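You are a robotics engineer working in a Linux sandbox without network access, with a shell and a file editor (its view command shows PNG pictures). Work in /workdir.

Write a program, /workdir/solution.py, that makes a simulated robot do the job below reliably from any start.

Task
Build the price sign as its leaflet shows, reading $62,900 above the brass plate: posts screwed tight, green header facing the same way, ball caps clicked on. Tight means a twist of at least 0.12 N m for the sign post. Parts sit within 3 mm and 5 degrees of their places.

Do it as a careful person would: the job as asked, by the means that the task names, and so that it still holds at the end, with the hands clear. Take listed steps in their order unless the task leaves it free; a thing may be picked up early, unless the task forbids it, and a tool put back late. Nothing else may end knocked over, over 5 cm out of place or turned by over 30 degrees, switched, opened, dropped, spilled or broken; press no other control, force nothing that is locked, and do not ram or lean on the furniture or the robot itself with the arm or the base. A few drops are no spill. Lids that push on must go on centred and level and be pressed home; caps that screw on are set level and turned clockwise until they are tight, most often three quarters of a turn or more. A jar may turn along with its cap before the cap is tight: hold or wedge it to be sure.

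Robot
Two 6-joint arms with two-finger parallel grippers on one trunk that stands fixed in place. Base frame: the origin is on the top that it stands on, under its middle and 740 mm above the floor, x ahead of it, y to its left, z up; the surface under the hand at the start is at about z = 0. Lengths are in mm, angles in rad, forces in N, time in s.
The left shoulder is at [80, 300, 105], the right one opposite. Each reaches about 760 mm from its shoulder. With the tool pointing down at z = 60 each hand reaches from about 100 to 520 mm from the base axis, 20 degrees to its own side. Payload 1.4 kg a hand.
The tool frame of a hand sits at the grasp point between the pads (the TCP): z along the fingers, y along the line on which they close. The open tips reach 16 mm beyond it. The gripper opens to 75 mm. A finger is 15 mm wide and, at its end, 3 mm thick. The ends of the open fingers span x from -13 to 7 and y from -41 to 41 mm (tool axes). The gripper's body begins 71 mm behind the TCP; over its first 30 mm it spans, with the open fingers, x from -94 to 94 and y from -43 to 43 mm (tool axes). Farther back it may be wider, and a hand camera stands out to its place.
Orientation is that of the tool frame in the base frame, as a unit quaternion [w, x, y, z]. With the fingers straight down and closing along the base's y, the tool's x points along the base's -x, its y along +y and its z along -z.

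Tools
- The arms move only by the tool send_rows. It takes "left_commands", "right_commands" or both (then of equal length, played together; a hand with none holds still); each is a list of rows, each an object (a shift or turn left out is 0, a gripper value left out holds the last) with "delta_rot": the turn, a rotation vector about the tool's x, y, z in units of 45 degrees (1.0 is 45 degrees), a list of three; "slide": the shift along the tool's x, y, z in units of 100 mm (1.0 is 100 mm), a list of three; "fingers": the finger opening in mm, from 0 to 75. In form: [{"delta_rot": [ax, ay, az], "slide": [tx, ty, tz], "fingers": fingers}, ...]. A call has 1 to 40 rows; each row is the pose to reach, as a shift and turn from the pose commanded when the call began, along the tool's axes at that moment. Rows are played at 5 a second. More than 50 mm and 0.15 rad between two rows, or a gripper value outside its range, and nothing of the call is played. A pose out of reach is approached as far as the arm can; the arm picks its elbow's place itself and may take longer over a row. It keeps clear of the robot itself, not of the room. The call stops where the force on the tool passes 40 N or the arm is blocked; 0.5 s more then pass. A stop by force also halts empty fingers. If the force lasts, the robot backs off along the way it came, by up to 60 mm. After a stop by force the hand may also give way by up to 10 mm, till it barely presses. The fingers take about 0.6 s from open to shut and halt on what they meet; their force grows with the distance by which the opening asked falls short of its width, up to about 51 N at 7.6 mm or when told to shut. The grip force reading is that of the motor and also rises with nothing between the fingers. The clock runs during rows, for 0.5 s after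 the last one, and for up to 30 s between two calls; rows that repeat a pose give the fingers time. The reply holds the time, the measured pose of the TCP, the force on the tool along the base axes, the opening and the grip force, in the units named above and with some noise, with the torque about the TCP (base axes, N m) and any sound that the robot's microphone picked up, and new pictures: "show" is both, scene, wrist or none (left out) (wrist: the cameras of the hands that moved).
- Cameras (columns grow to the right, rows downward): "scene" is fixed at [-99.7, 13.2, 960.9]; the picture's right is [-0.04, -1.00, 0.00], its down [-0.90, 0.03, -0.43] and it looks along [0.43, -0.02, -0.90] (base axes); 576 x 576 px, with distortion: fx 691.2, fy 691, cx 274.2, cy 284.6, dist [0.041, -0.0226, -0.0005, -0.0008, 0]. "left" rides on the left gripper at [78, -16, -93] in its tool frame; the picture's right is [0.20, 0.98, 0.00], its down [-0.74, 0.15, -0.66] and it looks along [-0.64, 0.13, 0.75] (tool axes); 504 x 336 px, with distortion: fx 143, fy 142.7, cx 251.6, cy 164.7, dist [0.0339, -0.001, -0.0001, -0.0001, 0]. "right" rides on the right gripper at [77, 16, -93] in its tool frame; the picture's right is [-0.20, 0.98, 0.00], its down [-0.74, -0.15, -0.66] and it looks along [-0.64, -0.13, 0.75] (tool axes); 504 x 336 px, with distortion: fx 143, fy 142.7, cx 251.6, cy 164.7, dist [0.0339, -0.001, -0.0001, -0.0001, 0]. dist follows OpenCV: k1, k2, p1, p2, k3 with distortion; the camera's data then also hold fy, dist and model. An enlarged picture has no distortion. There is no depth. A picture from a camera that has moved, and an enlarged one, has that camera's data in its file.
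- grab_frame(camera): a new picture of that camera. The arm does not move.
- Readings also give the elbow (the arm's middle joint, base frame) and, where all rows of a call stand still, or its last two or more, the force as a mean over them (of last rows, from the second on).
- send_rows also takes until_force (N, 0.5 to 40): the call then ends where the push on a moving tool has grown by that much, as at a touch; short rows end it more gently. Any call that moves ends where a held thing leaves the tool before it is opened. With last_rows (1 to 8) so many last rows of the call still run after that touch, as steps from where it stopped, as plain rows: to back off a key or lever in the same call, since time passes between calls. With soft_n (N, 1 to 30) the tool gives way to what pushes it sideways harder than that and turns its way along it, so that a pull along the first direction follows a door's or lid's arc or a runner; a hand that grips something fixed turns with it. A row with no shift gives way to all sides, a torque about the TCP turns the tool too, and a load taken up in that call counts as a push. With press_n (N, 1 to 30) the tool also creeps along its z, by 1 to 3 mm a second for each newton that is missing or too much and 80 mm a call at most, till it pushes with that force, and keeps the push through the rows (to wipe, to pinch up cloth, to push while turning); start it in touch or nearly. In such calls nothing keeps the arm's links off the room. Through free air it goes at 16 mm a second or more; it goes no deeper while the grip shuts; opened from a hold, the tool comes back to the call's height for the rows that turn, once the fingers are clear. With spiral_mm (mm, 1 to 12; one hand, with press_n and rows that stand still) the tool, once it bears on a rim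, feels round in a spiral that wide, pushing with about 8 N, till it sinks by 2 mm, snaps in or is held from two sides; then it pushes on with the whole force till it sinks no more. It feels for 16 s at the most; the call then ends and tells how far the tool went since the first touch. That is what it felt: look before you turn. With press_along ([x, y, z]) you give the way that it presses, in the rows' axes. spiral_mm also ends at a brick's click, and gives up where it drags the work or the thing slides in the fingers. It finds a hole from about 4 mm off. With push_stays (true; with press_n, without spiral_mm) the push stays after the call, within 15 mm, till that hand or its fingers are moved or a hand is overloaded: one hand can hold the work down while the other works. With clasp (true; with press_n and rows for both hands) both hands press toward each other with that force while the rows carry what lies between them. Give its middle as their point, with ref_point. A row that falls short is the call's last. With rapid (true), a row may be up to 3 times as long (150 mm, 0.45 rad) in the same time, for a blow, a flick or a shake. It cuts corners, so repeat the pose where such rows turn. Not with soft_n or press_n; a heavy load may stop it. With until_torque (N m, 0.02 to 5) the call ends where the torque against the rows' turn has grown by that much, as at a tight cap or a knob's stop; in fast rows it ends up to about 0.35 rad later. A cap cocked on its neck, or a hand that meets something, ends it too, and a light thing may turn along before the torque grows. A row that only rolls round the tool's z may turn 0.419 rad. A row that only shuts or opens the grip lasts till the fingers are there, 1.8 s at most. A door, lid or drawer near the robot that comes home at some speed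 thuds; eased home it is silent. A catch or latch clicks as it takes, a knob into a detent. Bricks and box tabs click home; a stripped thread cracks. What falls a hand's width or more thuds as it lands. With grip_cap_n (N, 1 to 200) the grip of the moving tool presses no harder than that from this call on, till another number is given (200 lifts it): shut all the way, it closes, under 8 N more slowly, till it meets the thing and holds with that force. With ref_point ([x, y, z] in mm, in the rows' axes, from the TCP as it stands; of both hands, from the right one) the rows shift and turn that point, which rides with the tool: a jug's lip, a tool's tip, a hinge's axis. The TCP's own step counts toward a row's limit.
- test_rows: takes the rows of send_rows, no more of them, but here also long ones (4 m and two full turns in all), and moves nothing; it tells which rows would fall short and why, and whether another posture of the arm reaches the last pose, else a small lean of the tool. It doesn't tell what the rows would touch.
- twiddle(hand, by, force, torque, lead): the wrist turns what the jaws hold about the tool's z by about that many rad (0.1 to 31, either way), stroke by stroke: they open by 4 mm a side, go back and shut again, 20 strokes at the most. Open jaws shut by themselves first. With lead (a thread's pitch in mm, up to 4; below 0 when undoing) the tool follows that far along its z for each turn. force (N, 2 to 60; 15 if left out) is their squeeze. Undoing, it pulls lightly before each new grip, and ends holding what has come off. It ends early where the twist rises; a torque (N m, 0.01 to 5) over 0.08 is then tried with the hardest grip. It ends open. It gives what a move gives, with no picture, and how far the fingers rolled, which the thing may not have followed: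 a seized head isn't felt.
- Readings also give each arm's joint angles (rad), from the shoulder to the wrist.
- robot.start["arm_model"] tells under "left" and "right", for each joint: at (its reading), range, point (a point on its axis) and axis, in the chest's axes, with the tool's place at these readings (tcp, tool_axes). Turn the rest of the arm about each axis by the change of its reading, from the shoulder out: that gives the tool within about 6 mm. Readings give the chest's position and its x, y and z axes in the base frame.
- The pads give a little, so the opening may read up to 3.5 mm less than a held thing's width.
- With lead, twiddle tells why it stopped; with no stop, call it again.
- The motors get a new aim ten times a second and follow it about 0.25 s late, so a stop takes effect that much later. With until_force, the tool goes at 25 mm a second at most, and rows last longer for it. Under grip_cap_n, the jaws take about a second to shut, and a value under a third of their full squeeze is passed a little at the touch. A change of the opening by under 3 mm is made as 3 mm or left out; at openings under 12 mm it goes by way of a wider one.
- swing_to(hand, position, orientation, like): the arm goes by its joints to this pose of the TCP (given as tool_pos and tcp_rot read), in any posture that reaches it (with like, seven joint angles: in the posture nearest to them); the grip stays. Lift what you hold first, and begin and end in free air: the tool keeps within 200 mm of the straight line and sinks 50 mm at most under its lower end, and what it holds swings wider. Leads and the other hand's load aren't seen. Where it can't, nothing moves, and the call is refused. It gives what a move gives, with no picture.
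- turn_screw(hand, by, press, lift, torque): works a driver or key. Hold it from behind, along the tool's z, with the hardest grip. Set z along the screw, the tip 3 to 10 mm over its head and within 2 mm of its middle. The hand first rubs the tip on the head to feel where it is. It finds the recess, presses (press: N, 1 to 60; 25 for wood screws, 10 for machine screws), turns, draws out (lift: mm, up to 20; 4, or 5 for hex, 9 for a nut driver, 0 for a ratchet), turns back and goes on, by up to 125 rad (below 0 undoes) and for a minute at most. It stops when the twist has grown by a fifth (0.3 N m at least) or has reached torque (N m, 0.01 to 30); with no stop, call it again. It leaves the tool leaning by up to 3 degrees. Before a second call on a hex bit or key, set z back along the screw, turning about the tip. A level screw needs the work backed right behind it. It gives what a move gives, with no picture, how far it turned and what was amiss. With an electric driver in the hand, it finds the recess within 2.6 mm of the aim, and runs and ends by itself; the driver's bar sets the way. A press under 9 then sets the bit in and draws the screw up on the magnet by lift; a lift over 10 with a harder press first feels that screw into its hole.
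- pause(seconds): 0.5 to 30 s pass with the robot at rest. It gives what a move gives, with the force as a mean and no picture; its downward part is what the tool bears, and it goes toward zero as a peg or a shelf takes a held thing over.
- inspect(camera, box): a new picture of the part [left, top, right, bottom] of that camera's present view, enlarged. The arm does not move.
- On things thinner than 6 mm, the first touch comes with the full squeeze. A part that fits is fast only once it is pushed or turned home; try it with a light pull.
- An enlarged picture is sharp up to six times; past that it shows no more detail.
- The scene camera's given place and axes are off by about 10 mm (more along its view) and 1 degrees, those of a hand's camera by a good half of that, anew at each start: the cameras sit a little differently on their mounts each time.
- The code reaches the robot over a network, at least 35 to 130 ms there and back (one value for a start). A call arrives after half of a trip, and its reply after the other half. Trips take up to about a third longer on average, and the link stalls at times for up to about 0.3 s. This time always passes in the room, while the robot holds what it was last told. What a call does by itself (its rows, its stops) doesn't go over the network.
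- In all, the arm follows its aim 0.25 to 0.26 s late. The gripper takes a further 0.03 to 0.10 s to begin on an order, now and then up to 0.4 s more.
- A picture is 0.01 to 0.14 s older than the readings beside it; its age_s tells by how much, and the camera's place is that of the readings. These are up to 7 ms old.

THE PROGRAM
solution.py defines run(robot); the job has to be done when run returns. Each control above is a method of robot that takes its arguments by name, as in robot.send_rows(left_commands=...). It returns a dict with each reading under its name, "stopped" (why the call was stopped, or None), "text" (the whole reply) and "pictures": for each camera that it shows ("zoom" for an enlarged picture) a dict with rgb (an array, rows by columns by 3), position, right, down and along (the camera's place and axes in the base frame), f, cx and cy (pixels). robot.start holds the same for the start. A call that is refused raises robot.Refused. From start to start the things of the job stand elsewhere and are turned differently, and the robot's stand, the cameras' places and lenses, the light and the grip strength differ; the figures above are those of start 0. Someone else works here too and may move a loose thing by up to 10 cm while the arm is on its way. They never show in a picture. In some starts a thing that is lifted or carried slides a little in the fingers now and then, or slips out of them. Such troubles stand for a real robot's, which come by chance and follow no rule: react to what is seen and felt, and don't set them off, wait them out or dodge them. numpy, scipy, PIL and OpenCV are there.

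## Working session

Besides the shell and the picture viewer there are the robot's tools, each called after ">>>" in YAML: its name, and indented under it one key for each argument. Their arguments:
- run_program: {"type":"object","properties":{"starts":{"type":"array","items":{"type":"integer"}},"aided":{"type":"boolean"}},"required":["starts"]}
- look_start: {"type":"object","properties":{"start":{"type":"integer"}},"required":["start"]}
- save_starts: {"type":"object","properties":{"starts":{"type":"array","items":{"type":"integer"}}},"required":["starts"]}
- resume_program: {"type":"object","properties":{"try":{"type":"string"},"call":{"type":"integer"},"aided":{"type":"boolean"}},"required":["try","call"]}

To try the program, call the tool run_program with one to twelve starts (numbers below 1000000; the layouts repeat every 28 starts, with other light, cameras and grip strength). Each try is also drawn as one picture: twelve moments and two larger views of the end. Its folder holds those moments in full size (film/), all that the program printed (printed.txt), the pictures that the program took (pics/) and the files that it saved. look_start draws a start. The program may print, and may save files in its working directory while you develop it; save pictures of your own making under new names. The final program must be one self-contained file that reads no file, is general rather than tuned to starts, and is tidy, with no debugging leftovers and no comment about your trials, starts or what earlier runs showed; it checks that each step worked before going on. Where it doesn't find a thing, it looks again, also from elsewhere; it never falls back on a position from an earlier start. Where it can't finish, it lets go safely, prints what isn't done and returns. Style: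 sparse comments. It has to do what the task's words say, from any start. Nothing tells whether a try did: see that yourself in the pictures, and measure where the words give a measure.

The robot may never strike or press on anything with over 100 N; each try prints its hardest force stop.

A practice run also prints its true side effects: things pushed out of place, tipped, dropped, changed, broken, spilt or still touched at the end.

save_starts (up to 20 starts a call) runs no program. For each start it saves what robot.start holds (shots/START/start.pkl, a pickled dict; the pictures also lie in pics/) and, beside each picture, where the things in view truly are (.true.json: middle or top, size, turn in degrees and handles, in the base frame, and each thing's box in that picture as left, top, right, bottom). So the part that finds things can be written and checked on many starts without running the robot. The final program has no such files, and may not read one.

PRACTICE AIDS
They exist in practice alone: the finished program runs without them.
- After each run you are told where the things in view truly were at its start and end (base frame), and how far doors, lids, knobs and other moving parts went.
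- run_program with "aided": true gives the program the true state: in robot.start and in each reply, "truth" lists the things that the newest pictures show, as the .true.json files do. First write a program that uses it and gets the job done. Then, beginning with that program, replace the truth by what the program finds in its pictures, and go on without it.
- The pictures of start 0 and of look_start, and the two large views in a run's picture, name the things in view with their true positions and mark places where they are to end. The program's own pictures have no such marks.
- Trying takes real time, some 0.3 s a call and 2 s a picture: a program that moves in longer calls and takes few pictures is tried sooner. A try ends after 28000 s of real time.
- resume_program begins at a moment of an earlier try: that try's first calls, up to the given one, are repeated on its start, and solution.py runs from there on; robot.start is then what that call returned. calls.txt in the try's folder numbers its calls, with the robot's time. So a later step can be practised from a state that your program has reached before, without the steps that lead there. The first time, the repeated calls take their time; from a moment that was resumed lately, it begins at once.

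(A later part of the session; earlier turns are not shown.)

>>> run_program:
  starts: [7,4,1]
  aided: true

```text
start 7: the program ran to its end; ended at 91 s after 111 calls; force stops 0; side effects: none; picture: runs/006_start7/film.png
truly, at the start (base frame, mm): sign plinth middle [233.0, -5.0, 19.0], turned -86.0 degrees; zero tile middle [342.0, 165.0, 38.0], turned -88.0 degrees; nine tile middle [344.0, 113.0, 38.0], turned -88.0 degrees; dollar tile middle [348.0, 9.0, 38.0], turned -88.0 degrees; two tile middle [349.0, -43.0, 38.0], turned -88.0 degrees; zero tile middle [351.0, -95.0, 38.0], turned -88.0 degrees; six tile middle [355.0, -198.0, 38.0], turned -88.0 degrees; sign header middle [428.0, -29.0, 40.0], turned -90.0 degrees; sign post middle [260.0, 276.0, 47.0], turned -59.0 degrees; sign post middle [419.0, -241.0, 47.0], turned -101.0 degrees; ball cap middle [101.0, 75.0, 12.0], turned -91.0 degrees; ball cap middle [407.0, -299.0, 12.0], turned 150.0 degrees; three tile middle [353.0, -147.0, 38.0], turned -88.0 degrees; light bulb middle [420.0, 462.0, 38.0], turned -90.0 degrees; light bulb middle [420.0, 510.0, 38.0], turned -90.0 degrees; bulb block middle [420.0, 510.0, 9.0], turned -90.0 degrees
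truly, at the end (base frame, mm): sign plinth middle [233.0, -5.0, 19.0], turned -86.0 degrees; zero tile middle [342.0, 165.0, 38.0], turned -88.0 degrees; nine tile middle [344.0, 113.0, 38.0], turned -88.0 degrees; dollar tile middle [348.0, 9.0, 38.0], turned -88.0 degrees; two tile middle [349.0, -43.0, 38.0], turned -88.0 degrees; zero tile middle [351.0, -95.0, 38.0], turned -88.0 degrees; six tile middle [355.0, -198.0, 38.0], turned -88.0 degrees; sign header middle [428.0, -29.0, 40.0], turned -90.0 degrees; sign post middle [260.0, 276.0, 47.0], turned -59.0 degrees; sign post middle [419.0, -241.0, 47.0], turned -101.0 degrees; ball cap middle [101.0, 75.0, 12.0], turned -91.0 degrees; ball cap middle [407.0, -299.0, 12.0], turned 150.0 degrees; three tile middle [353.0, -147.0, 38.0], turned -88.0 degrees; five tile middle [346.0, 61.0, 38.0], turned -88.0 degrees; reflector middle [285.0, 485.0, 20.0], turned -90.0 degrees; tile rack middle [349.0, -17.0, 8.0], turned -88.0 degrees
  90. ] err [-0.1 -0.8 -0.2] [0.  0.2 0.3] q [ 0.911  0.12   0.     1.838  1.183  1.571 -0.56 ] F [-1.8 -0.4  0. ] M [0.02, -0.03, 0.03] gap 40.0 None 66.5
 right cmd [ 240.  -104.8   90. ] err [ 0.  -0.7 -0.7] [-0.3  0.2 -0.5] q [ 0.93   0.11   0.     1.854  1.183  1.571 -0.702] F [1.3 2.6 0. ] M [-0.05, -0.02, -0.05] gap 40.0 None 67.6
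 right cmd [ 259.9 -103.4   90. ] err [ 1.2  0.2 -0.3] [ 0.2 -0.1 -0.1] q [ 0.883  0.155  0.     1.796  1.185  1.571 -0.756] F [-2.  -1.7 -1. ] M [0.03, 0.0, -0.02] gap 40.0 None 68.5
 right cmd [ 240.  -104.8   90. ] err [ 2.  -0.6 -0.6] [-0.3  0.2  0.3] q [ 0.929  0.113  0.     1.848  1.183  1.571 -0.717] F [2.1 2.  0.4] M [-0.03, 0.0, 0.03] gap 40.0 None 69.5
 right cmd [ 220.  -106.2   90. ] err [ 1.9 -1.1  0.1] [-0.3  0.2  0.3] q [ 0.979  0.065  0.     1.899  1.183  1.571 -0.665] F [2.2 3.  0.2] M [-0.01, 0.01, 0.01] gap 40.0 None 70.5
 right cmd [ 240.  -104.8   90. ] err [-0.2 -1.1  0.4] [-0.   0.2 -0.1] q [ 0.93   0.103  0.     1.855  1.185  1.569 -0.709] F [-1.2 -1.6 -1.3] M [0.01, -0.01, -0.01] gap 40.0 None 71.4
 right cmd [233.  -5.  90.] err [2.  1.3 0.6] [ 0.2 -0.1  0.3] q [ 1.103  0.421  0.     1.449  1.267  1.569 -0.543] F [-1.5 -3.4 -2.2] M [0.03, 0.03, -0.01] gap 40.0 None 73.2
 right cmd [229.5  44.9 100. ] err [0.8 1.  0.6] [0.2 0.  0.3] q [ 1.166  0.613  0.     1.117  1.407  1.569 -0.48 ] F [-1.9 -4.4 -1.9] M [0.03, -0.02, 0.07] gap 40.0 None 74.5
 right cmd [233.  -5. 130.] err [ 1.4 -0.5  0. ] [-0.7 -0.  -0.3] q [ 0.956  0.023  0.     1.808  0.901  1.258 -0.613] F [1.3 2.8 1.6] M [-0.07, -0.01, -0.05] gap 40.0 None 76.2
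 right cmd [237.2 -64.9 130. ] err [-0.3 -1.1 -0.6] [-0.8  0.2 -0.4] q [ 0.686 -0.276  0.     2.147  0.757  0.965 -0.784] F [0.9 2.5 0.4] M [-0.07, 0.03, -0.03] gap 40.0 None 77.6
 right cmd [ 240.  -104.8  130. ] err [0.8 0.5 0.9] [0.3 0.3 0.4] q [ 0.864  0.138  0.     1.655  1.349  1.564 -0.262] F [-1.2 -0.9  0.3] M [0.06, -0.02, 0.01] gap 40.0 None 80.0
 right cmd [ 242.8 -144.7  120. ] err [-0.6  0.5  0.3] [-0.3  0.3  0.4] q [0.691 0.049 0.    1.794 1.306 1.571 0.091] F [1.6 1.3 0.7] M [-0.01, 0.01, 0.0] gap 40.0 None 81.7
 right cmd [ 242.8 -144.7  120. ] err [-0.7 -0.6 -0.5] [-0.2  0.2  0.2] q [0.611 0.017 0.    1.831 1.299 1.571 0.538] F [-1.3 -0.9 -1.4] M [-0.02, -0.02, -0.01] gap 40.0 None 83.5
 right cmd [ 240.  -104.8  140. ] err [ 1.2 -0.7 -0.7] [-0.2 -0.1 -0.2] q [ 0.78  -0.126  0.     1.874  1.161  1.312 -0.827] F [1.3 1.2 0.1] M [-0.02, -0.04, -0.04] gap 40.0 None 87.1

start 4: the program ran to its end; ended at 92 s after 111 calls; force stops 0; side effects: none; picture: runs/006_start4/film.png
truly, at the start (base frame, mm): sign plinth middle [253.0, -38.0, 19.0], turned -93.0 degrees; zero tile middle [384.0, 202.0, 38.0], turned -88.0 degrees; nine tile middle [386.0, 150.0, 38.0], turned -88.0 degrees; dollar tile middle [389.0, 46.0, 38.0], turned -88.0 degrees; two tile middle [391.0, -6.0, 38.0], turned -88.0 degrees; zero tile middle [392.0, -58.0, 38.0], turned -88.0 degrees; six tile middle [396.0, -162.0, 38.0], turned -88.0 degrees; sign header middle [458.0, -6.0, 40.0], turned -91.0 degrees; sign post middle [292.0, 211.0, 47.0], turned -116.0 degrees; sign post middle [377.0, -254.0, 47.0], turned -74.0 degrees; ball cap middle [260.0, 259.0, 12.0], turned -86.0 degrees; ball cap middle [158.0, -69.0, 12.0], turned 45.0 degrees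; light bulb middle [420.0, 462.0, 38.0], turned -90.0 degrees; three tile middle [394.0, -110.0, 38.0], turned -88.0 degrees; five tile middle [387.0, 98.0, 38.0], turned -88.0 degrees; light bulb middle [420.0, 510.0, 38.0], turned -90.0 degrees
truly, at the end (base frame, mm): sign plinth middle [253.0, -38.0, 19.0], turned -93.0 degrees; zero tile middle [384.0, 202.0, 38.0], turned -88.0 degrees; nine tile middle [386.0, 150.0, 38.0], turned -88.0 degrees; dollar tile middle [389.0, 46.0, 38.0], turned -88.0 degrees; two tile middle [391.0, -6.0, 38.0], turned -88.0 degrees; zero tile middle [392.0, -58.0, 38.0], turned -88.0 degrees; six tile middle [396.0, -162.0, 38.0], turned -88.0 degrees; sign header middle [458.0, -6.0, 40.0], turned -91.0 degrees; sign post middle [292.0, 211.0, 47.0], turned -116.0 degrees; sign post middle [377.0, -254.0, 47.0], turned -74.0 degrees; ball cap middle [260.0, 259.0, 12.0], turned -86.0 degrees; ball cap middle [158.0, -69.0, 12.0], turned 45.0 degrees; three tile middle [394.0, -110.0, 38.0], turned -88.0 degrees; five tile middle [387.0, 98.0, 38.0], turned -88.0 degrees; light bulb middle [420.0, 462.0, 38.0], turned -90.0 degrees; reflector middle [285.0, 485.0, 20.0], turned -90.0 degrees
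37.9   90. ] err [ 0.9 -0.   0.1] [0.2 0.1 0.2] q [ 0.799  0.061  0.     1.901  1.18   1.567 -0.548] F [-2.3 -1.8 -0.7] M [0.04, 0.0, -0.03] gap 40.0 None 67.2
 right cmd [ 247.8 -137.9   90. ] err [ 0.3 -0.  -0.5] [ 0.   0.3 -0.3] q [ 0.822  0.045  0.     1.92   1.178  1.567 -0.691] F [2.7 2.6 1. ] M [-0.03, -0.01, -0.03] gap 40.0 None 68.6
 right cmd [ 267.7 -138.9   90. ] err [ 0.8 -0.1  0.6] [ 0.2  0.1 -0.3] q [ 0.77   0.093  0.     1.864  1.183  1.567 -0.745] F [-2.5 -2.3 -1.3] M [0.02, -0.04, -0.04] gap 40.0 None 69.6
 right cmd [ 247.8 -137.9   90. ] err [1.5 0.7 0.3] [0.  0.2 0.2] q [ 0.822  0.049  0.     1.915  1.182  1.567 -0.7  ] F [2.3 1.9 0.9] M [0.0, -0.01, 0.01] gap 40.0 None 70.6
 right cmd [ 227.8 -136.8   90. ] err [1.2 0.2 0.1] [0.2 0.2 0.2] q [ 0.878  0.     0.     1.963  1.18   1.567 -0.644] F [2.  1.9 0.5] M [0.0, 0.05, 0.0] gap 40.0 None 71.6
 right cmd [ 247.8 -137.9   90. ] err [ 0.3 -0.7  1. ] [ 0.1  0.2 -0.3] q [ 0.82   0.04   0.     1.918  1.183  1.567 -0.695] F [-1.8 -1.8 -0.7] M [0.02, 0.02, -0.04] gap 40.0 None 72.5
 right cmd [253. -38.  90.] err [ 0.5  0.6 -1.1] [0.3 0.2 0.2] q [ 1.     0.354  0.     1.548  1.234  1.566 -0.522] F [-1.5 -2.3 -1.8] M [0.06, 0.0, 0.0] gap 40.0 None 74.3
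 right cmd [255.6  11.9 100. ] err [ 0.5  0.5 -0.6] [0.3 0.2 0.2] q [ 1.061  0.536  0.     1.243  1.358  1.566 -0.463] F [-2.  -4.2 -1.2] M [0.05, 0.01, 0.03] gap 40.0 None 75.7
 right cmd [253. -38. 130.] err [-0.1  0.  -0.8] [-0.4  0.  -0.4] q [ 0.853 -0.051  0.     1.885  0.885  1.264 -0.592] F [2.3 1.6 0.9] M [-0.06, 0.01, -0.05] gap 40.0 None 77.4
 right cmd [249.9 -97.9 130. ] err [ 1.9 -0.2 -0.3] [-0.4 -0.  -0.3] q [ 0.559 -0.342  0.     2.194  0.771  0.96  -0.789] F [1.8 0.6 0.1] M [-0.02, -0.03, -0.02] gap 40.0 None 78.8
 right cmd [ 247.8 -137.9  130. ] err [ 0.6 -0.   0.7] [0.3 0.  0.1] q [ 0.75   0.068  0.     1.731  1.339  1.566 -0.246] F [-1.4 -1.3 -2. ] M [0.01, 0.01, 0.03] gap 40.0 None 81.2
 right cmd [ 245.7 -177.8  120. ] err [-0.7 -0.4  1.1] [-0.1 -0.   0.1] q [ 0.564 -0.024  0.     1.866  1.302  1.573  0.093] F [2.3 1.1 0.4] M [0.0, 0.05, 0.03] gap 40.0 None 83.0
 right cmd [ 245.7 -177.8  120. ] err [ 0.8  0.1 -0.3] [-0.2  0.1  0.3] q [ 0.482 -0.044  0.     1.888  1.299  1.573  0.529] F [1.7 1.  0.5] M [0.03, -0.01, 0.02] gap 40.0 None 84.9
 right cmd [ 247.8 -137.9  140. ] err [ 0.8 -1.1 -0.2] [-0.1  0.1 -0.4] q [ 0.66  -0.194  0.     1.929  1.173  1.312 -0.819] F [-0.6 -0.2 -1.1] M [0.0, -0.03, -0.02] gap 40.0 None 88.4

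start 1: the program ran to its end; ended at 83 s after 111 calls; force stops 0; side effects: none; picture: runs/006_start1/film.png
truly, at the start (base frame, mm): sign plinth middle [197.0, 20.0, 19.0], turned 96.0 degrees; zero tile middle [372.0, 190.0, 38.0], turned -87.0 degrees; nine tile middle [375.0, 138.0, 38.0], turned -87.0 degrees; dollar tile middle [380.0, 34.0, 38.0], turned -87.0 degrees; two tile middle [383.0, -18.0, 38.0], turned -87.0 degrees; zero tile middle [385.0, -70.0, 38.0], turned -87.0 degrees; six tile middle [391.0, -173.0, 38.0], turned -87.0 degrees; sign header middle [452.0, 5.0, 40.0], turned -90.0 degrees; sign post middle [286.0, 195.0, 47.0], turned -65.0 degrees; sign post middle [399.0, -250.0, 47.0], turned -106.0 degrees; ball cap middle [506.0, 197.0, 12.0], turned -91.0 degrees; ball cap middle [293.0, -59.0, 12.0], turned -166.0 degrees; light bulb middle [420.0, 462.0, 38.0], turned -90.0 degrees; three tile middle [388.0, -121.0, 38.0], turned -87.0 degrees; five tile middle [377.0, 86.0, 38.0], turned -87.0 degrees; light bulb middle [420.0, 510.0, 38.0], turned -90.0 degrees
truly, at the end (base frame, mm): sign plinth middle [197.0, 20.0, 19.0], turned 96.0 degrees; zero tile middle [372.0, 190.0, 38.0], turned -87.0 degrees; nine tile middle [375.0, 138.0, 38.0], turned -87.0 degrees; dollar tile middle [380.0, 34.0, 38.0], turned -87.0 degrees; two tile middle [383.0, -18.0, 38.0], turned -87.0 degrees; zero tile middle [385.0, -70.0, 38.0], turned -87.0 degrees; six tile middle [391.0, -173.0, 38.0], turned -87.0 degrees; sign header middle [452.0, 5.0, 40.0], turned -90.0 degrees; sign post middle [286.0, 195.0, 47.0], turned -65.0 degrees; sign post middle [399.0, -250.0, 47.0], turned -106.0 degrees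; ball cap middle [506.0, 197.0, 12.0], turned -91.0 degrees; ball cap middle [293.0, -59.0, 12.0], turned -166.0 degrees; three tile middle [388.0, -121.0, 38.0], turned -87.0 degrees; five tile middle [377.0, 86.0, 38.0], turned -87.0 degrees; reflector middle [285.0, 485.0, 20.0], turned -90.0 degrees; tile rack middle [382.0, 8.0, 8.0], turned -87.0 degrees
right cmd [207.5 -79.5  90. ] err [-0.1 -0.  -0.7] [0.  0.2 0.4] q [ 1.054  0.133  0.     1.826  1.185  1.569 -0.454] F [-1.3 -1.7  0.7] M [0.01, 0.01, 0.02] gap 39.9 None 60.4
 right cmd [207.5 -79.5  90. ] err [ 0.2  0.5 -0.3] [-0.1  0.1 -0.2] q [ 1.075  0.122  0.     1.836  1.185  1.569 -0.597] F [1.2 1.5 0.7] M [0.01, -0.03, -0.08] gap 39.9 None 61.4
 right cmd [227.3 -77.4  90. ] err [-0.2  0.2 -0.9] [-0.   0.2 -0.2] q [ 1.023  0.162  0.     1.792  1.187  1.569 -0.649] F [-2.  -2.4 -2.2] M [0.0, -0.02, -0.03] gap 39.9 None 62.2
 right cmd [207.5 -79.5  90. ] err [ 0.2 -0.8 -0.5] [-0.2  0.2  0.2] q [ 1.073  0.119  0.     1.841  1.185  1.569 -0.606] F [2.1 1.6 0.8] M [-0.01, 0.0, 0.02] gap 39.9 None 63.0
 right cmd [187.6 -81.5  90. ] err [-0.2 -0.3 -0.4] [-0.3  0.3  0.3] q [ 1.133  0.082  0.     1.883  1.183  1.569 -0.548] F [1.6 1.6 1.8] M [-0.02, 0.02, 0.03] gap 39.9 None 63.9
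 right cmd [207.5 -79.5  90. ] err [-0.4 -0.5 -0.1] [-0.1  0.1 -0.2] q [ 1.073  0.117  0.     1.841  1.185  1.569 -0.599] F [-1.1 -1.6 -0.9] M [0.0, -0.02, -0.01] gap 39.9 None 64.7
 right cmd [197.  20.  90.] err [ 0.   0.9 -0.9] [0.1 0.1 0.3] q [ 1.222  0.454  0.     1.408  1.279  1.569 -0.457] F [-1.1 -4.7 -1. ] M [0.02, -0.04, 0.0] gap 39.9 None 66.1
 right cmd [191.8  69.7 100. ] err [ 0.6  0.9 -1.2] [0.2 0.2 0.3] q [ 1.271  0.66   0.     1.049  1.431  1.569 -0.408] F [ 0.  -4.3 -1.9] M [0.04, -0.02, 0.03] gap 39.9 None 67.3
 right cmd [197.  20. 130.] err [ 0.2 -1.  -0.3] [-0.5 -0.2 -0.3] q [ 1.096  0.021  0.     1.815  0.86   1.302 -0.513] F [0.8 2.4 0.2] M [-0.01, 0.0, -0.04] gap 39.9 None 68.9
 right cmd [203.3 -39.7 130. ] err [ 1.1 -1.  -0.6] [-0.2  0.1 -0.3] q [ 0.848 -0.314  0.     2.189  0.674  1.028 -0.651] F [2.1 0.5 0.3] M [-0.07, 0.0, -0.04] gap 39.9 None 70.1
 right cmd [207.5 -79.5 130. ] err [ 0.1 -0.8 -0.2] [0.  0.  0.4] q [ 1.005  0.136  0.     1.66   1.344  1.571 -0.154] F [-1.6 -2.1 -1.3] M [0.06, 0.04, 0.03] gap 39.9 None 72.3
 right cmd [ 211.6 -119.2  120. ] err [-0.4 -0.5  0.7] [-0.2  0.2  0.3] q [0.834 0.028 0.    1.817 1.304 1.571 0.202] F [1.3 1.8 0.8] M [0.02, 0.02, 0.02] gap 39.9 None 73.9
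 right cmd [ 211.6 -119.2  120. ] err [-0.4 -0.5  0.3] [-0.   0.1  0.5] q [ 0.759 -0.01   0.     1.855  1.299  1.569  0.646] F [1.2 1.2 0.3] M [0.0, -0.01, 0.05] gap 39.9 None 75.5
 right cmd [207.5 -79.5 140. ] err [ 0.9 -1.8 -0.7] [-0.4 -0.2 -0.4] q [ 0.939 -0.143  0.     1.89   1.133  1.347 -0.698] F [1.5 0.2 1.3] M [-0.04, 0.04, -0.05] gap 39.9 None 79.0
```

```bash
cd /workdir; ls runs; ls -la runs/*/data.pkl; df -h . | tail -1
```

```text
003_start0
004_start0
005_start0
006_start1
006_start4
006_start7
-rw-r--r-- 1 agent agent 55461295 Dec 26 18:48 runs/006_start1/data.pkl
-rw-r--r-- 1 agent agent 55461299 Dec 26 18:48 runs/006_start4/data.pkl
-rw-r--r-- 1 agent agent 55461297 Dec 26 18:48 runs/006_start7/data.pkl
/dev/vda        252G  1.7G   80G   3% /
```

```bash
cd /workdir; cat > dev/t3.py <<'E'
exec(open('dev/base.py').read())
d=pickle.load(open('runs/006_start7/data.pkl','rb'));D=d['D']
ims=[x['pic']['rgb'] for x in D if x['tag'] in('plinth','header','rack')]
g=lambda a:(255*(a/255.)**.7).astype('u1')
W=np.vstack([np.hstack([i[170:410] for i in ims[k*3:k*3+3]]) for k in range(3)])
f=[x['pic']['rgb'] for x in D if x['tag']=='fing']; print(f[0].shape)
W2=np.hstack([cv2.resize(i,(432,288)) for i in f[:4]])
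cv2.imwrite('v/a.png',g(np.vstack([W,W2]))[...,::-1])
E
python3 dev/t3.py
```

```text
(332, 504, 3)
```

View /workdir/v/a.png

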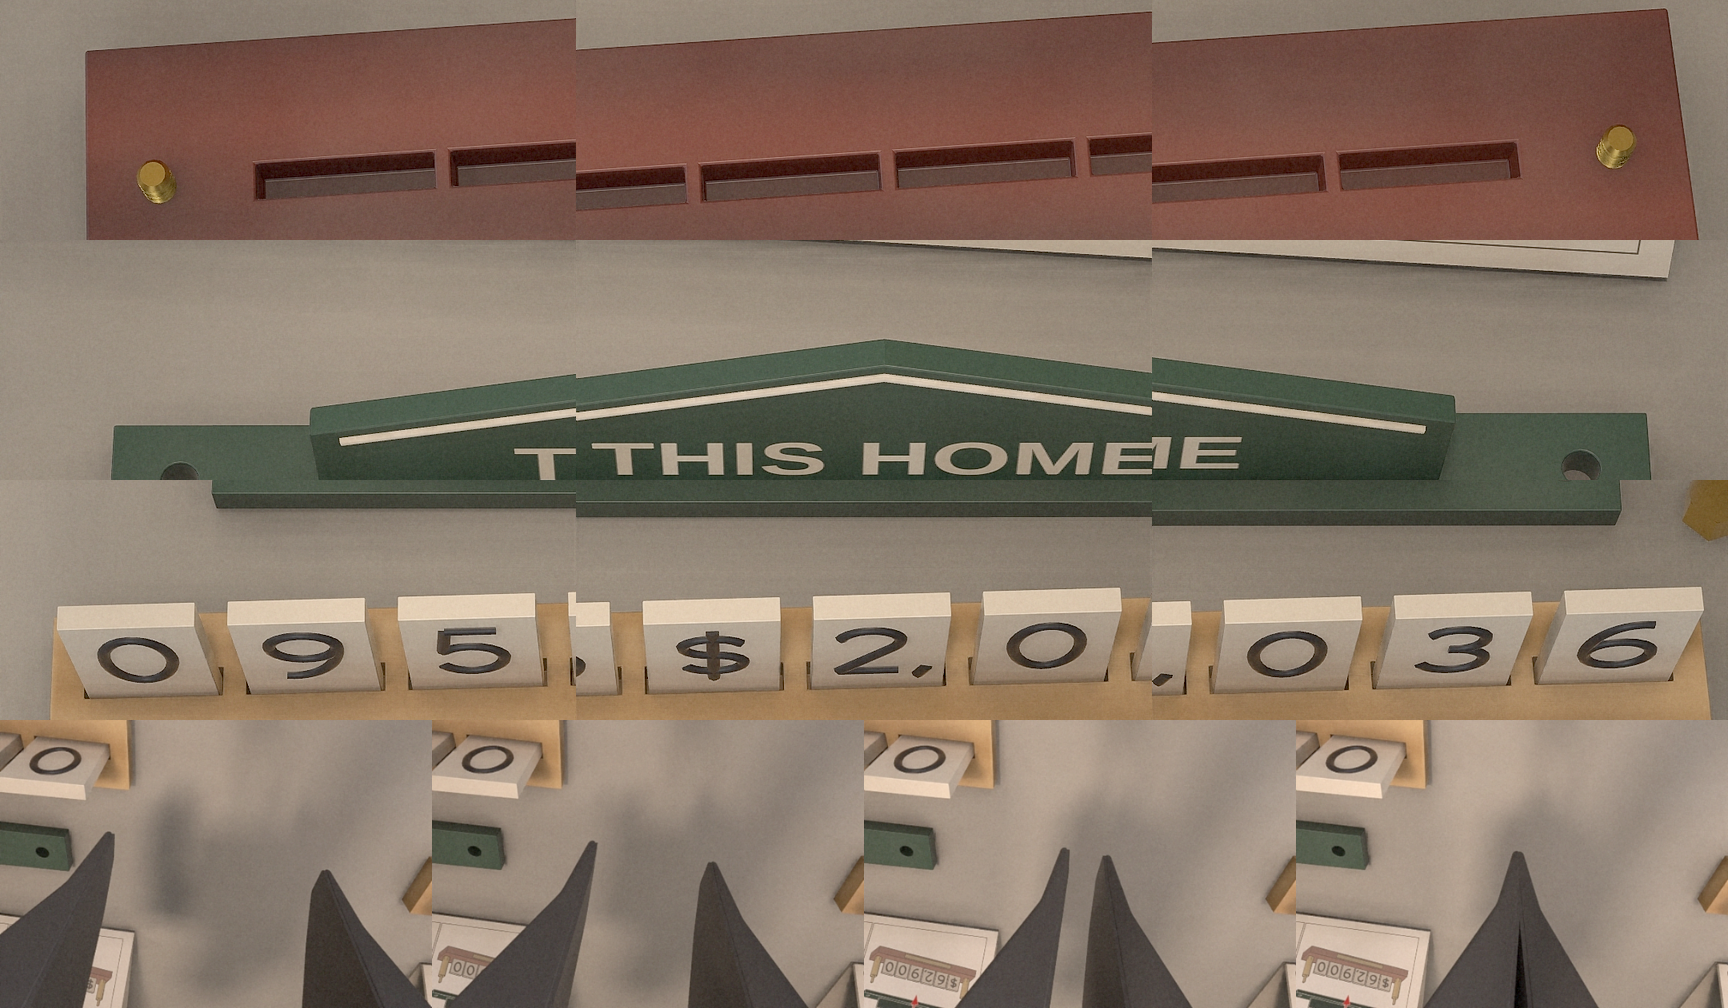

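```bash
cd /workdir; mkdir -p src; cat > src/a_geom.py <<'E'
import itertools

import cv2
import numpy as np
from scipy.spatial import ConvexHull
from scipy.spatial.transform import Rotation

# ---------------------------------------------------------------- geometry

X, Y, Z = np.eye(3)
DEG = np.pi / 180
inv = np.linalg.inv
norm = np.linalg.norm


def unit(v):
    return v / np.maximum(norm(v, axis=-1, keepdims=True), 1e-12)


def rot(v):
    return cv2.Rodrigues(np.asarray(v, float))[0]


def rotvec(R):
    return Rotation.from_matrix(R[:3, :3]).as_rotvec()


def pose(R=np.eye(3), p=(0, 0, 0)):
    T = np.eye(4)
    T[:3, :3], T[:3, 3] = R, p
    return T


def shift(x=0., y=0., z=0.):
    return pose(p=(x, y, z))


def turn(axis, angle):
    return pose(rot(axis * angle))


def flat(x, y, yaw, z=0.):
    return pose(rot(Z * yaw), (x, y, z))


def twist(v):
    return pose(rot(v[3:6]), v[:3])


def untwist(T):
    return np.r_[T[:3, 3], rotvec(T)]


def apply(T, pts):
    return np.asarray(pts) @ T[:3, :3].T + T[:3, 3]


def yaw_of(T):
    return np.arctan2(T[1, 0], T[0, 0])


def angle_between(a, b):
    return np.arccos(np.clip(unit(a) @ unit(b), -1, 1))


def blend(A, B, t):
    return pose(A[:3, :3] @ rot(t * rotvec(inv(A) @ B)), (1 - t) * A[:3, 3] + t * B[:3, 3])


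class Solid:
    """A convex body with its faces and edges."""

    def __init__(self, pts):
        self.pts = pts = np.asarray(pts, float)
        hull = ConvexHull(pts)
        self.planes = hull.equations[np.unique(hull.equations.round(4) + 0., axis=0, return_index=True)[1]]
        edges = []
        for i, (corners, others) in enumerate(zip(hull.simplices, hull.neighbors)):
            for k, j in enumerate(others):
                n, m = hull.equations[i, :3], hull.equations[j, :3]
                if i < j and n @ m < 0.99999:
                    edges.append([*pts[np.delete(corners, k)], n, m])
        self.edges = np.array(edges)

    def outline(self, eye, step):
        """Points on the silhouette seen from eye, with their tangents and outward directions."""
        a, b, n, m = self.edges.transpose(1, 0, 2)
        rim = (((eye - a) * n).sum(1) > 0) != (((eye - a) * m).sum(1) > 0)
        return sample_edges(a[rim], b[rim], (n + m)[rim], step)

    def hides(self, eye, pts, reach=0.995):
        """Whether the sight line from eye to each point passes through this body."""
        height = self.planes[:, :3] @ eye + self.planes[:, 3]
        rate = (pts - eye) @ self.planes[:, :3].T
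        rate[np.abs(rate) < 1e-9] = 1e-9
        t = -height / rate
        enter = np.where(rate < 0, t, 0).max(1)
        return enter < np.minimum(np.where(rate > 0, t, np.inf).min(1), reach)

    def distance(self, pts):
        return (pts @ self.planes[:, :3].T + self.planes[:, 3]).max(-1)


def sample_edges(a, b, outward, step):
    count = np.maximum(1, np.round(norm(b - a, axis=1) / step)).astype(int)
    k = np.repeat(np.arange(len(a)), count)
    t = (np.arange(len(k)) - np.repeat(np.cumsum(count) - count, count) + 0.5) / count[k]
    return a[k] + t[:, None] * (b - a)[k], unit(b - a)[k], unit(outward)[k]


def box(x, y, z):
    return Solid(list(itertools.product(x, y, z)))


def lathe(*profile, sides=24, x=0.):
    a = np.arange(sides) * 2 * np.pi / sides
    return Solid([(x + r * np.cos(t), r * np.sin(t), z) for r, z in profile for t in a])
E
cat > src/b_vision.py <<'E'


# ---------------------------------------------------------------- pictures

def chroma(rgb, cast):
    level = np.log(rgb + 4.)
    return level[..., 0] - level[..., 1] - cast[0], level[..., 1] - level[..., 2] - cast[1]


def ramp(x, low, high):
    return np.clip((x - low) / (high - low), 0, 1)


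def likeness(material, rgb, cast):
    """How well colours fit a material, from 0 to 1; cast is the chroma of the grey table."""
    u, v = chroma(rgb, cast)
    if material == "red":
        return ramp(u - 0.7 * np.maximum(v, 0), 0.06, 0.20)
    if material == "green":
        return ramp(-u, 0.11, 0.24)
    if material == "brass":
        return ramp(v, 0.28, 0.50)
    if material == "wood":
        return ramp(v, 0.08, 0.20) * ramp(u, 0.0, 0.08) * ramp(v - 0.7 * u, -0.05, 0.03)
    if material == "dark":
        return ramp(-rgb.mean(-1), -85, -60) * ramp(-u, -0.25, -0.1) * ramp(-v, -0.3, -0.15)
    return ramp(-np.abs(u), -0.22, -0.12) * ramp(-v, -0.24, -0.12) * ramp(rgb.mean(-1), 35, 60)


def table_cast(rgb):
    """The commonest chroma among the pixels of middling brightness."""
    rgb = cv2.blur(rgb.astype(np.float32), (5, 5))
    level = rgb.mean(-1)
    uv = np.stack(chroma(rgb[(level > 0.55 * np.percentile(level, 80)) & (level < 235)], (0, 0)), 1)
    centre = np.median(uv, 0)
    for radius in (0.12, 0.08, 0.05):
        near = norm(uv - centre, axis=1) < radius
        centre = np.median(uv[near], 0) if near.any() else centre
    return centre


class Picture:
    def __init__(self, shot, cast):
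        self.rgb = cv2.GaussianBlur(shot["rgb"].astype(np.float32), (0, 0), 0.7)
        self.cast = cast
        u, _, v = np.linalg.svd(np.array([shot["right"], shot["down"], shot["along"]], float).T)
        self.pose = pose(u @ v, shot["position"])
        self.f = np.array([shot["f"], shot.get("fy", shot["f"])])
        self.c = np.array([shot["cx"], shot["cy"]]) - PIXEL_ORIGIN
        self.k = np.array(shot.get("dist", np.zeros(5)), float)
        self.size = np.array(self.rgb.shape[1::-1])

    def distort(self, xy):
        k, x, y = self.k, xy[..., 0], xy[..., 1]
        r = np.minimum(x * x + y * y, 6.)
        s = 1 + r * (k[0] + r * (k[1] + r * k[4]))
        return np.stack([x * s + 2 * k[2] * x * y + k[3] * (r + 2 * x * x),
                         y * s + 2 * k[3] * x * y + k[2] * (r + 2 * y * y)], -1)

    def project(self, pts):
        """Pixels of points given in the camera's frame."""
        return self.distort(pts[..., :2] / np.maximum(pts[..., 2:], 1.)) * self.f + self.c

    def rays(self, px):
        seen = (np.asarray(px, float) - self.c) / self.f
        xy = seen.copy()
        for _ in range(8):
            xy += 0.9 * (seen - self.distort(xy))
        return np.concatenate([xy, np.ones_like(xy[..., :1])], -1)

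    def pixels(self, pts):
        return self.project(apply(inv(self.pose), pts))

    def on_plane(self, px, z):
        d = self.rays(px) @ self.pose[:3, :3].T
        return self.pose[:3, 3] + d * (z - self.pose[2, 3]) / np.minimum(d[..., 2:], -1e-3)

    def inside(self, px, margin=2):
        return ((px >= margin) & (px < self.size - 1 - margin)).all(-1)

    def colours(self, px):
        px = px.astype(np.float32)
        return cv2.remap(self.rgb, px[..., 0], px[..., 1], cv2.INTER_LINEAR, borderMode=cv2.BORDER_REPLICATE)

    def map(self, material):
        return likeness(material, self.rgb, self.cast)


PIXEL_ORIGIN = 0.0


class Shape:
    """Convex solids of given materials; rims are edges of openings in upward faces."""

    def __init__(self, *solids, rims=()):
        self.solids, self.rims = solids, np.array(rims, float).reshape(-1, 3, 3)
        self.pts = np.vstack([s.pts for s, _ in solids])

    def hides(self, eye, pts, reach=0.995):
        return np.any([s.hides(eye, pts, reach) for s, _ in self.solids], 0)

    def distance(self, pts):
        return np.min([s.distance(pts) for s, _ in self.solids], 0)

    def contours(self, eye, step):
        for solid, material in self.solids:
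            p, t, out = solid.outline(eye, step)
            side = np.cross(t, unit(p - eye))
            side = unit(side * np.sign((side * out).sum(1))[:, None])
            keep = np.ones(len(p), bool)
            for other, stuff in self.solids:
                if other is not solid:
                    keep &= ~other.hides(eye, p + 0.6 * side, np.inf if stuff == material else 0.999)
            yield material, p[keep], t[keep], side[keep]
        if len(self.rims) and eye[2] > self.rims[0, 0, 2]:
            p, t, out = sample_edges(*self.rims.transpose(1, 0, 2), step)
            keep = ~self.hides(eye, p + 0.3 * Z)
            yield "rim", p[keep], t[keep], out[keep]


def find_edges(pic, T, shape, reach, blockers=(), step=3.):
    """Match the contours of a shape at T (camera frame) to edges at most reach pixels away.

    Returns the shape's points, the edges' pixels and normals, and how many points were sought.
    """
    eye = inv(T)[:3, 3]
    width = 2 if pic.f[0] < 250 else 3
    offsets = np.arange(-reach - 2 * width, reach + 2 * width + 1)
    found, sought = [np.zeros((0, 7))], 0
    for material, p, tangent, out in shape.contours(eye, step):
        q = apply(T, p)
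        px = pic.project(q)
        keep = (q[:, 2] > 15) & pic.inside(px, 2 * width)
        for B, blocker in blockers:
            keep &= ~blocker.hides(inv(B)[:3, 3], apply(inv(B), q))
        if not keep.any():
            continue
        p, q, px, tangent, out = p[keep], q[keep], px[keep], tangent[keep], out[keep]
        along = unit(pic.project(q + 0.1 * tangent @ T[:3, :3].T) - px)
        normal = along[:, ::-1] * (1, -1)
        normal *= np.sign(((pic.project(q + 0.1 * out @ T[:3, :3].T) - px) * normal).sum(1))[:, None]
        line = px[:, None] + offsets[None, :, None] * normal[:, None]
        profile = np.mean([pic.colours(line + s * along[:, None]) for s in (-1.5, 0, 1.5)], 0)
        smooth = cv2.blur(profile, (width, 1), anchor=(0, 0))
        mid = np.arange(2 * width, len(offsets) - 2 * width)
        inner, outer = smooth[:, mid - 2 * width + 1], smooth[:, mid + width]
        slope = norm(profile[:, mid + 1] - profile[:, mid - 1], axis=-1)
        if material == "rim":
            gate = ramp(np.log((inner[..., 0] + 4) / (outer[..., 0] + 4)), 0.05, 0.2)
        elif material == "white":
            gate = likeness(material, inner, pic.cast) * ramp(norm(inner - outer, axis=-1), 5, 15)
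        elif material == "dark":
            gate = likeness(material, inner, pic.cast) * ramp(norm(inner - outer, axis=-1), 10, 25)
        else:
            gate = ramp(likeness(material, inner, pic.cast) - likeness(material, outer, pic.cast), 0.2, 0.6)
        peak = np.zeros(slope.shape, bool)
        peak[:, 1:-1] = (slope[:, 1:-1] >= slope[:, :-2]) & (slope[:, 1:-1] > slope[:, 2:])
        nearness = 1 - 0.5 * (offsets[mid] / reach) ** 2
        score = peak * gate * np.sqrt(slope) * nearness * pic.inside(line[:, mid], width)
        best = score.argmax(1)
        rows = np.flatnonzero(score.max(1) > 1.2)
        a, b, c = (slope[rows, best[rows] + d] for d in (-1, 0, 1))
        where = offsets[mid][best[rows]] + 0.5 * (a - c) / (a - 2 * b + c)
        found.append(np.c_[p[rows], px[rows] + where[:, None] * normal[rows], normal[rows]])
        sought += len(p)
    found = np.vstack(found)
    return found[:, :3], found[:, 3:5], found[:, 5:], sought


def jacobian(f, x, steps):
    r = f(x)
    return r, np.stack([(f(x + h * e) - r) / h for h, e in zip(steps, np.eye(len(x)))], 1)


class Fit:
    """Fits parameters x, of prior spread sigma round zero, so that shapes lie on the edges of pictures.

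    Each term is (picture, shape, place, blockers); place(x) gives the shape's pose in the camera's frame,
    blockers(x) the (pose, shape) pairs that may hide it. reaches are the search widths in rad of view.
    """

    def __init__(self, terms, sigma, reaches, start=None, step=3.):
        sigma = np.asarray(sigma, float)
        x = np.zeros(len(sigma)) if start is None else np.array(start, float)
        for reach in reaches:
            widths = [max(3, int(round(reach * pic.f[0]))) for pic, *_ in terms]
            matches = [find_edges(pic, place(x), shape, w, blockers(x) if blockers else (), step)
                       for (pic, shape, place, blockers), w in zip(terms, widths)]
            scale = np.concatenate([np.full(len(m[0]), w) for m, w in zip(matches, widths)])

            def misfit(v):
                return np.concatenate([((pic.project(apply(place(v), p)) - px) * n).sum(1)
                                       for (pic, _, place, _), (p, px, n, _) in zip(terms, matches)])

            for tight in (1., 0.6, 0.35, 0.25):
                r, J = jacobian(misfit, x, 1e-4 * sigma)
                spread = np.maximum(0.5, 0.5 * tight * scale)
                w = 1 / (1 + (r / spread) ** 2) ** 2 / (2.5 * spread) ** 2
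                self.information = J.T @ (w[:, None] * J)
                x = x - np.linalg.solve(self.information + np.diag(sigma ** -2), J.T @ (w * r) + x / sigma ** 2)
        self.x, self.matches, self.misfit = x, matches, misfit(x)
        self.count = int((np.abs(self.misfit) < 1.5).sum())
        self.share = self.count / max(1, sum(m[3] for m in matches))
        self.spread = np.sqrt(np.diag(inv(self.information + np.diag(sigma ** -2))))
E
cat > dev/lib.py <<'E'
import pickle,json,sys,glob,time
for f in sorted(glob.glob('/workdir/src/[a-b]_*.py')): exec(compile(open(f).read(),f,'exec'))
np.set_printoptions(precision=2,suppress=True,linewidth=170)
def draw(pic,items,scale=1,fit=None,gamma=.7):
    im=(255*(np.clip(pic.rgb,0,255)/255)**gamma).astype('u1')[...,::-1].copy()
    im=cv2.resize(im,None,fx=scale,fy=scale,interpolation=cv2.INTER_CUBIC)
    for T,shape in items:
        for m,p,t,o in shape.contours(inv(T)[:3,3],1.5):
            q=apply(T,p);q=q[q[:,2]>5]
            for u in (pic.project(q)+.5)*scale-.5:
                if 0<=u[0]<im.shape[1]-1 and 0<=u[1]<im.shape[0]-1: im[int(round(u[1])),int(round(u[0]))]=(255,255,0)
    return im
def grid(ims,cols,path='/workdir/v/a.png'):
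    h=max(i.shape[0] for i in ims);w=max(i.shape[1] for i in ims);rows=-(-len(ims)//cols)
    W=np.zeros((h*rows,w*min(cols,len(ims)),3),'u1')
    for k,i in enumerate(ims): W[k//cols*h:k//cols*h+i.shape[0],k%cols*w:k%cols*w+i.shape[1]]=i
    cv2.imwrite(path,W)
E
cat > dev/t4.py <<'E'
exec(open('dev/lib.py').read())
def plinth(H=26,sx=160,pitch=46,sl=43.5,sw=10.5):
    rims=[]
    for k in range(6):
        x=(k-2.5)*pitch
        for s in(-1,1):
            rims.append([(x-sl/2,s*sw/2,H),(x+sl/2,s*sw/2,H),(0,-s,0)])
            rims.append([(x+s*sl/2,-sw/2,H),(x+s*sl/2,sw/2,H),(-s,0,0)])
    return Shape((box((-180,180),(-36,36),(0,H)),'red'),*[(lathe((4,H),(4,37),(3,38),x=s*sx),'brass') for s in(-1,1)],rims=rims)
ims=[]
for run in ('006_start7','006_start4','006_start1'):
    d=pickle.load(open(f'runs/{run}/data.pkl','rb'));D=d['D'];st=d['start']
    tr={t['name']:t for t in st['truth']}['sign plinth']
    P=flat(*tr['centre'][:2],tr['yaw']*DEG)
    cast=table_cast(st['pictures']['scene']['rgb'])
    pics=[Picture(x['pic'],cast) for x in D if x['tag']=='plinth']
    for H in (24,26,28):
        S=plinth(H); S0=Shape(S.solids[0])
        F=Fit([(p,S0,lambda x,p=p:inv(p.pose)@P@twist(x),None) for p in pics],[15,15,15,.02,.02,.03],[.025,.015,.008,.004,.002,.001,.001])
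        print(run,H,F.x[:3],F.x[3:]/DEG,F.share,np.median(np.abs(F.misfit)))
        if H==26:
            T=P@twist(F.x)
            # rectify top plane
            gx,gy=np.meshgrid(np.arange(-185,185,.2),np.arange(10,-10,-.2))
            for z in (26,38):
              out=np.zeros(gx.shape+(3,),np.float32)
              for p in pics:
                px=p.pixels(apply(T,np.stack([gx,gy,0*gx+z],-1)));m=p.inside(px)
                out[m]=p.colours(px)[m]
              im=(255*(out/255)**.6).astype('u1')[...,::-1].copy()
              for x in range(-180,181,10): im[:6 if x%50 else 14,int(round((x+185)*5))]=255
              im[50,::10]=255
              ims.append(im)
grid(ims,1)
E
python3 dev/t4.py
```

```text
006_start7 24 [  4.47  -9.37 -16.12] [ 0.16 -0.61  0.44] 0.7641509433962265 0.09264616176882562
006_start7 26 [  4.71  -9.19 -18.13] [0.84 0.31 0.73] 0.65625 0.07631175120463463
006_start7 28 [  4.52  -9.53 -19.98] [-0.25 -0.52  0.47] 0.553125 0.038312831595465925
006_start4 24 [  4.76  -2.95 -21.02] [-0.51 -1.02  0.96] 0.759581881533101 0.040584347358821014
006_start4 26 [  5.36  -2.86 -21.87] [ 0.3 -0.8  1. ] 0.7526132404181185 0.05228405671592621
006_start4 28 [  5.36  -2.63 -24.16] [ 0.76 -0.7   1.02] 0.7735191637630662 0.05031783277995576
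006_start1 24 [ 7.76 16.89 14.5 ] [-0.64  0.1   1.33] 0.863905325443787 0.07605867984627965
006_start1 26 [ 6.29 15.37  6.13] [0.3  0.11 1.33] 0.782991202346041 0.043703542201477784
006_start1 28 [ 7.81 15.67  9.14] [-2.99  0.13  1.32] 0.7911764705882353 0.07989482317371246
```

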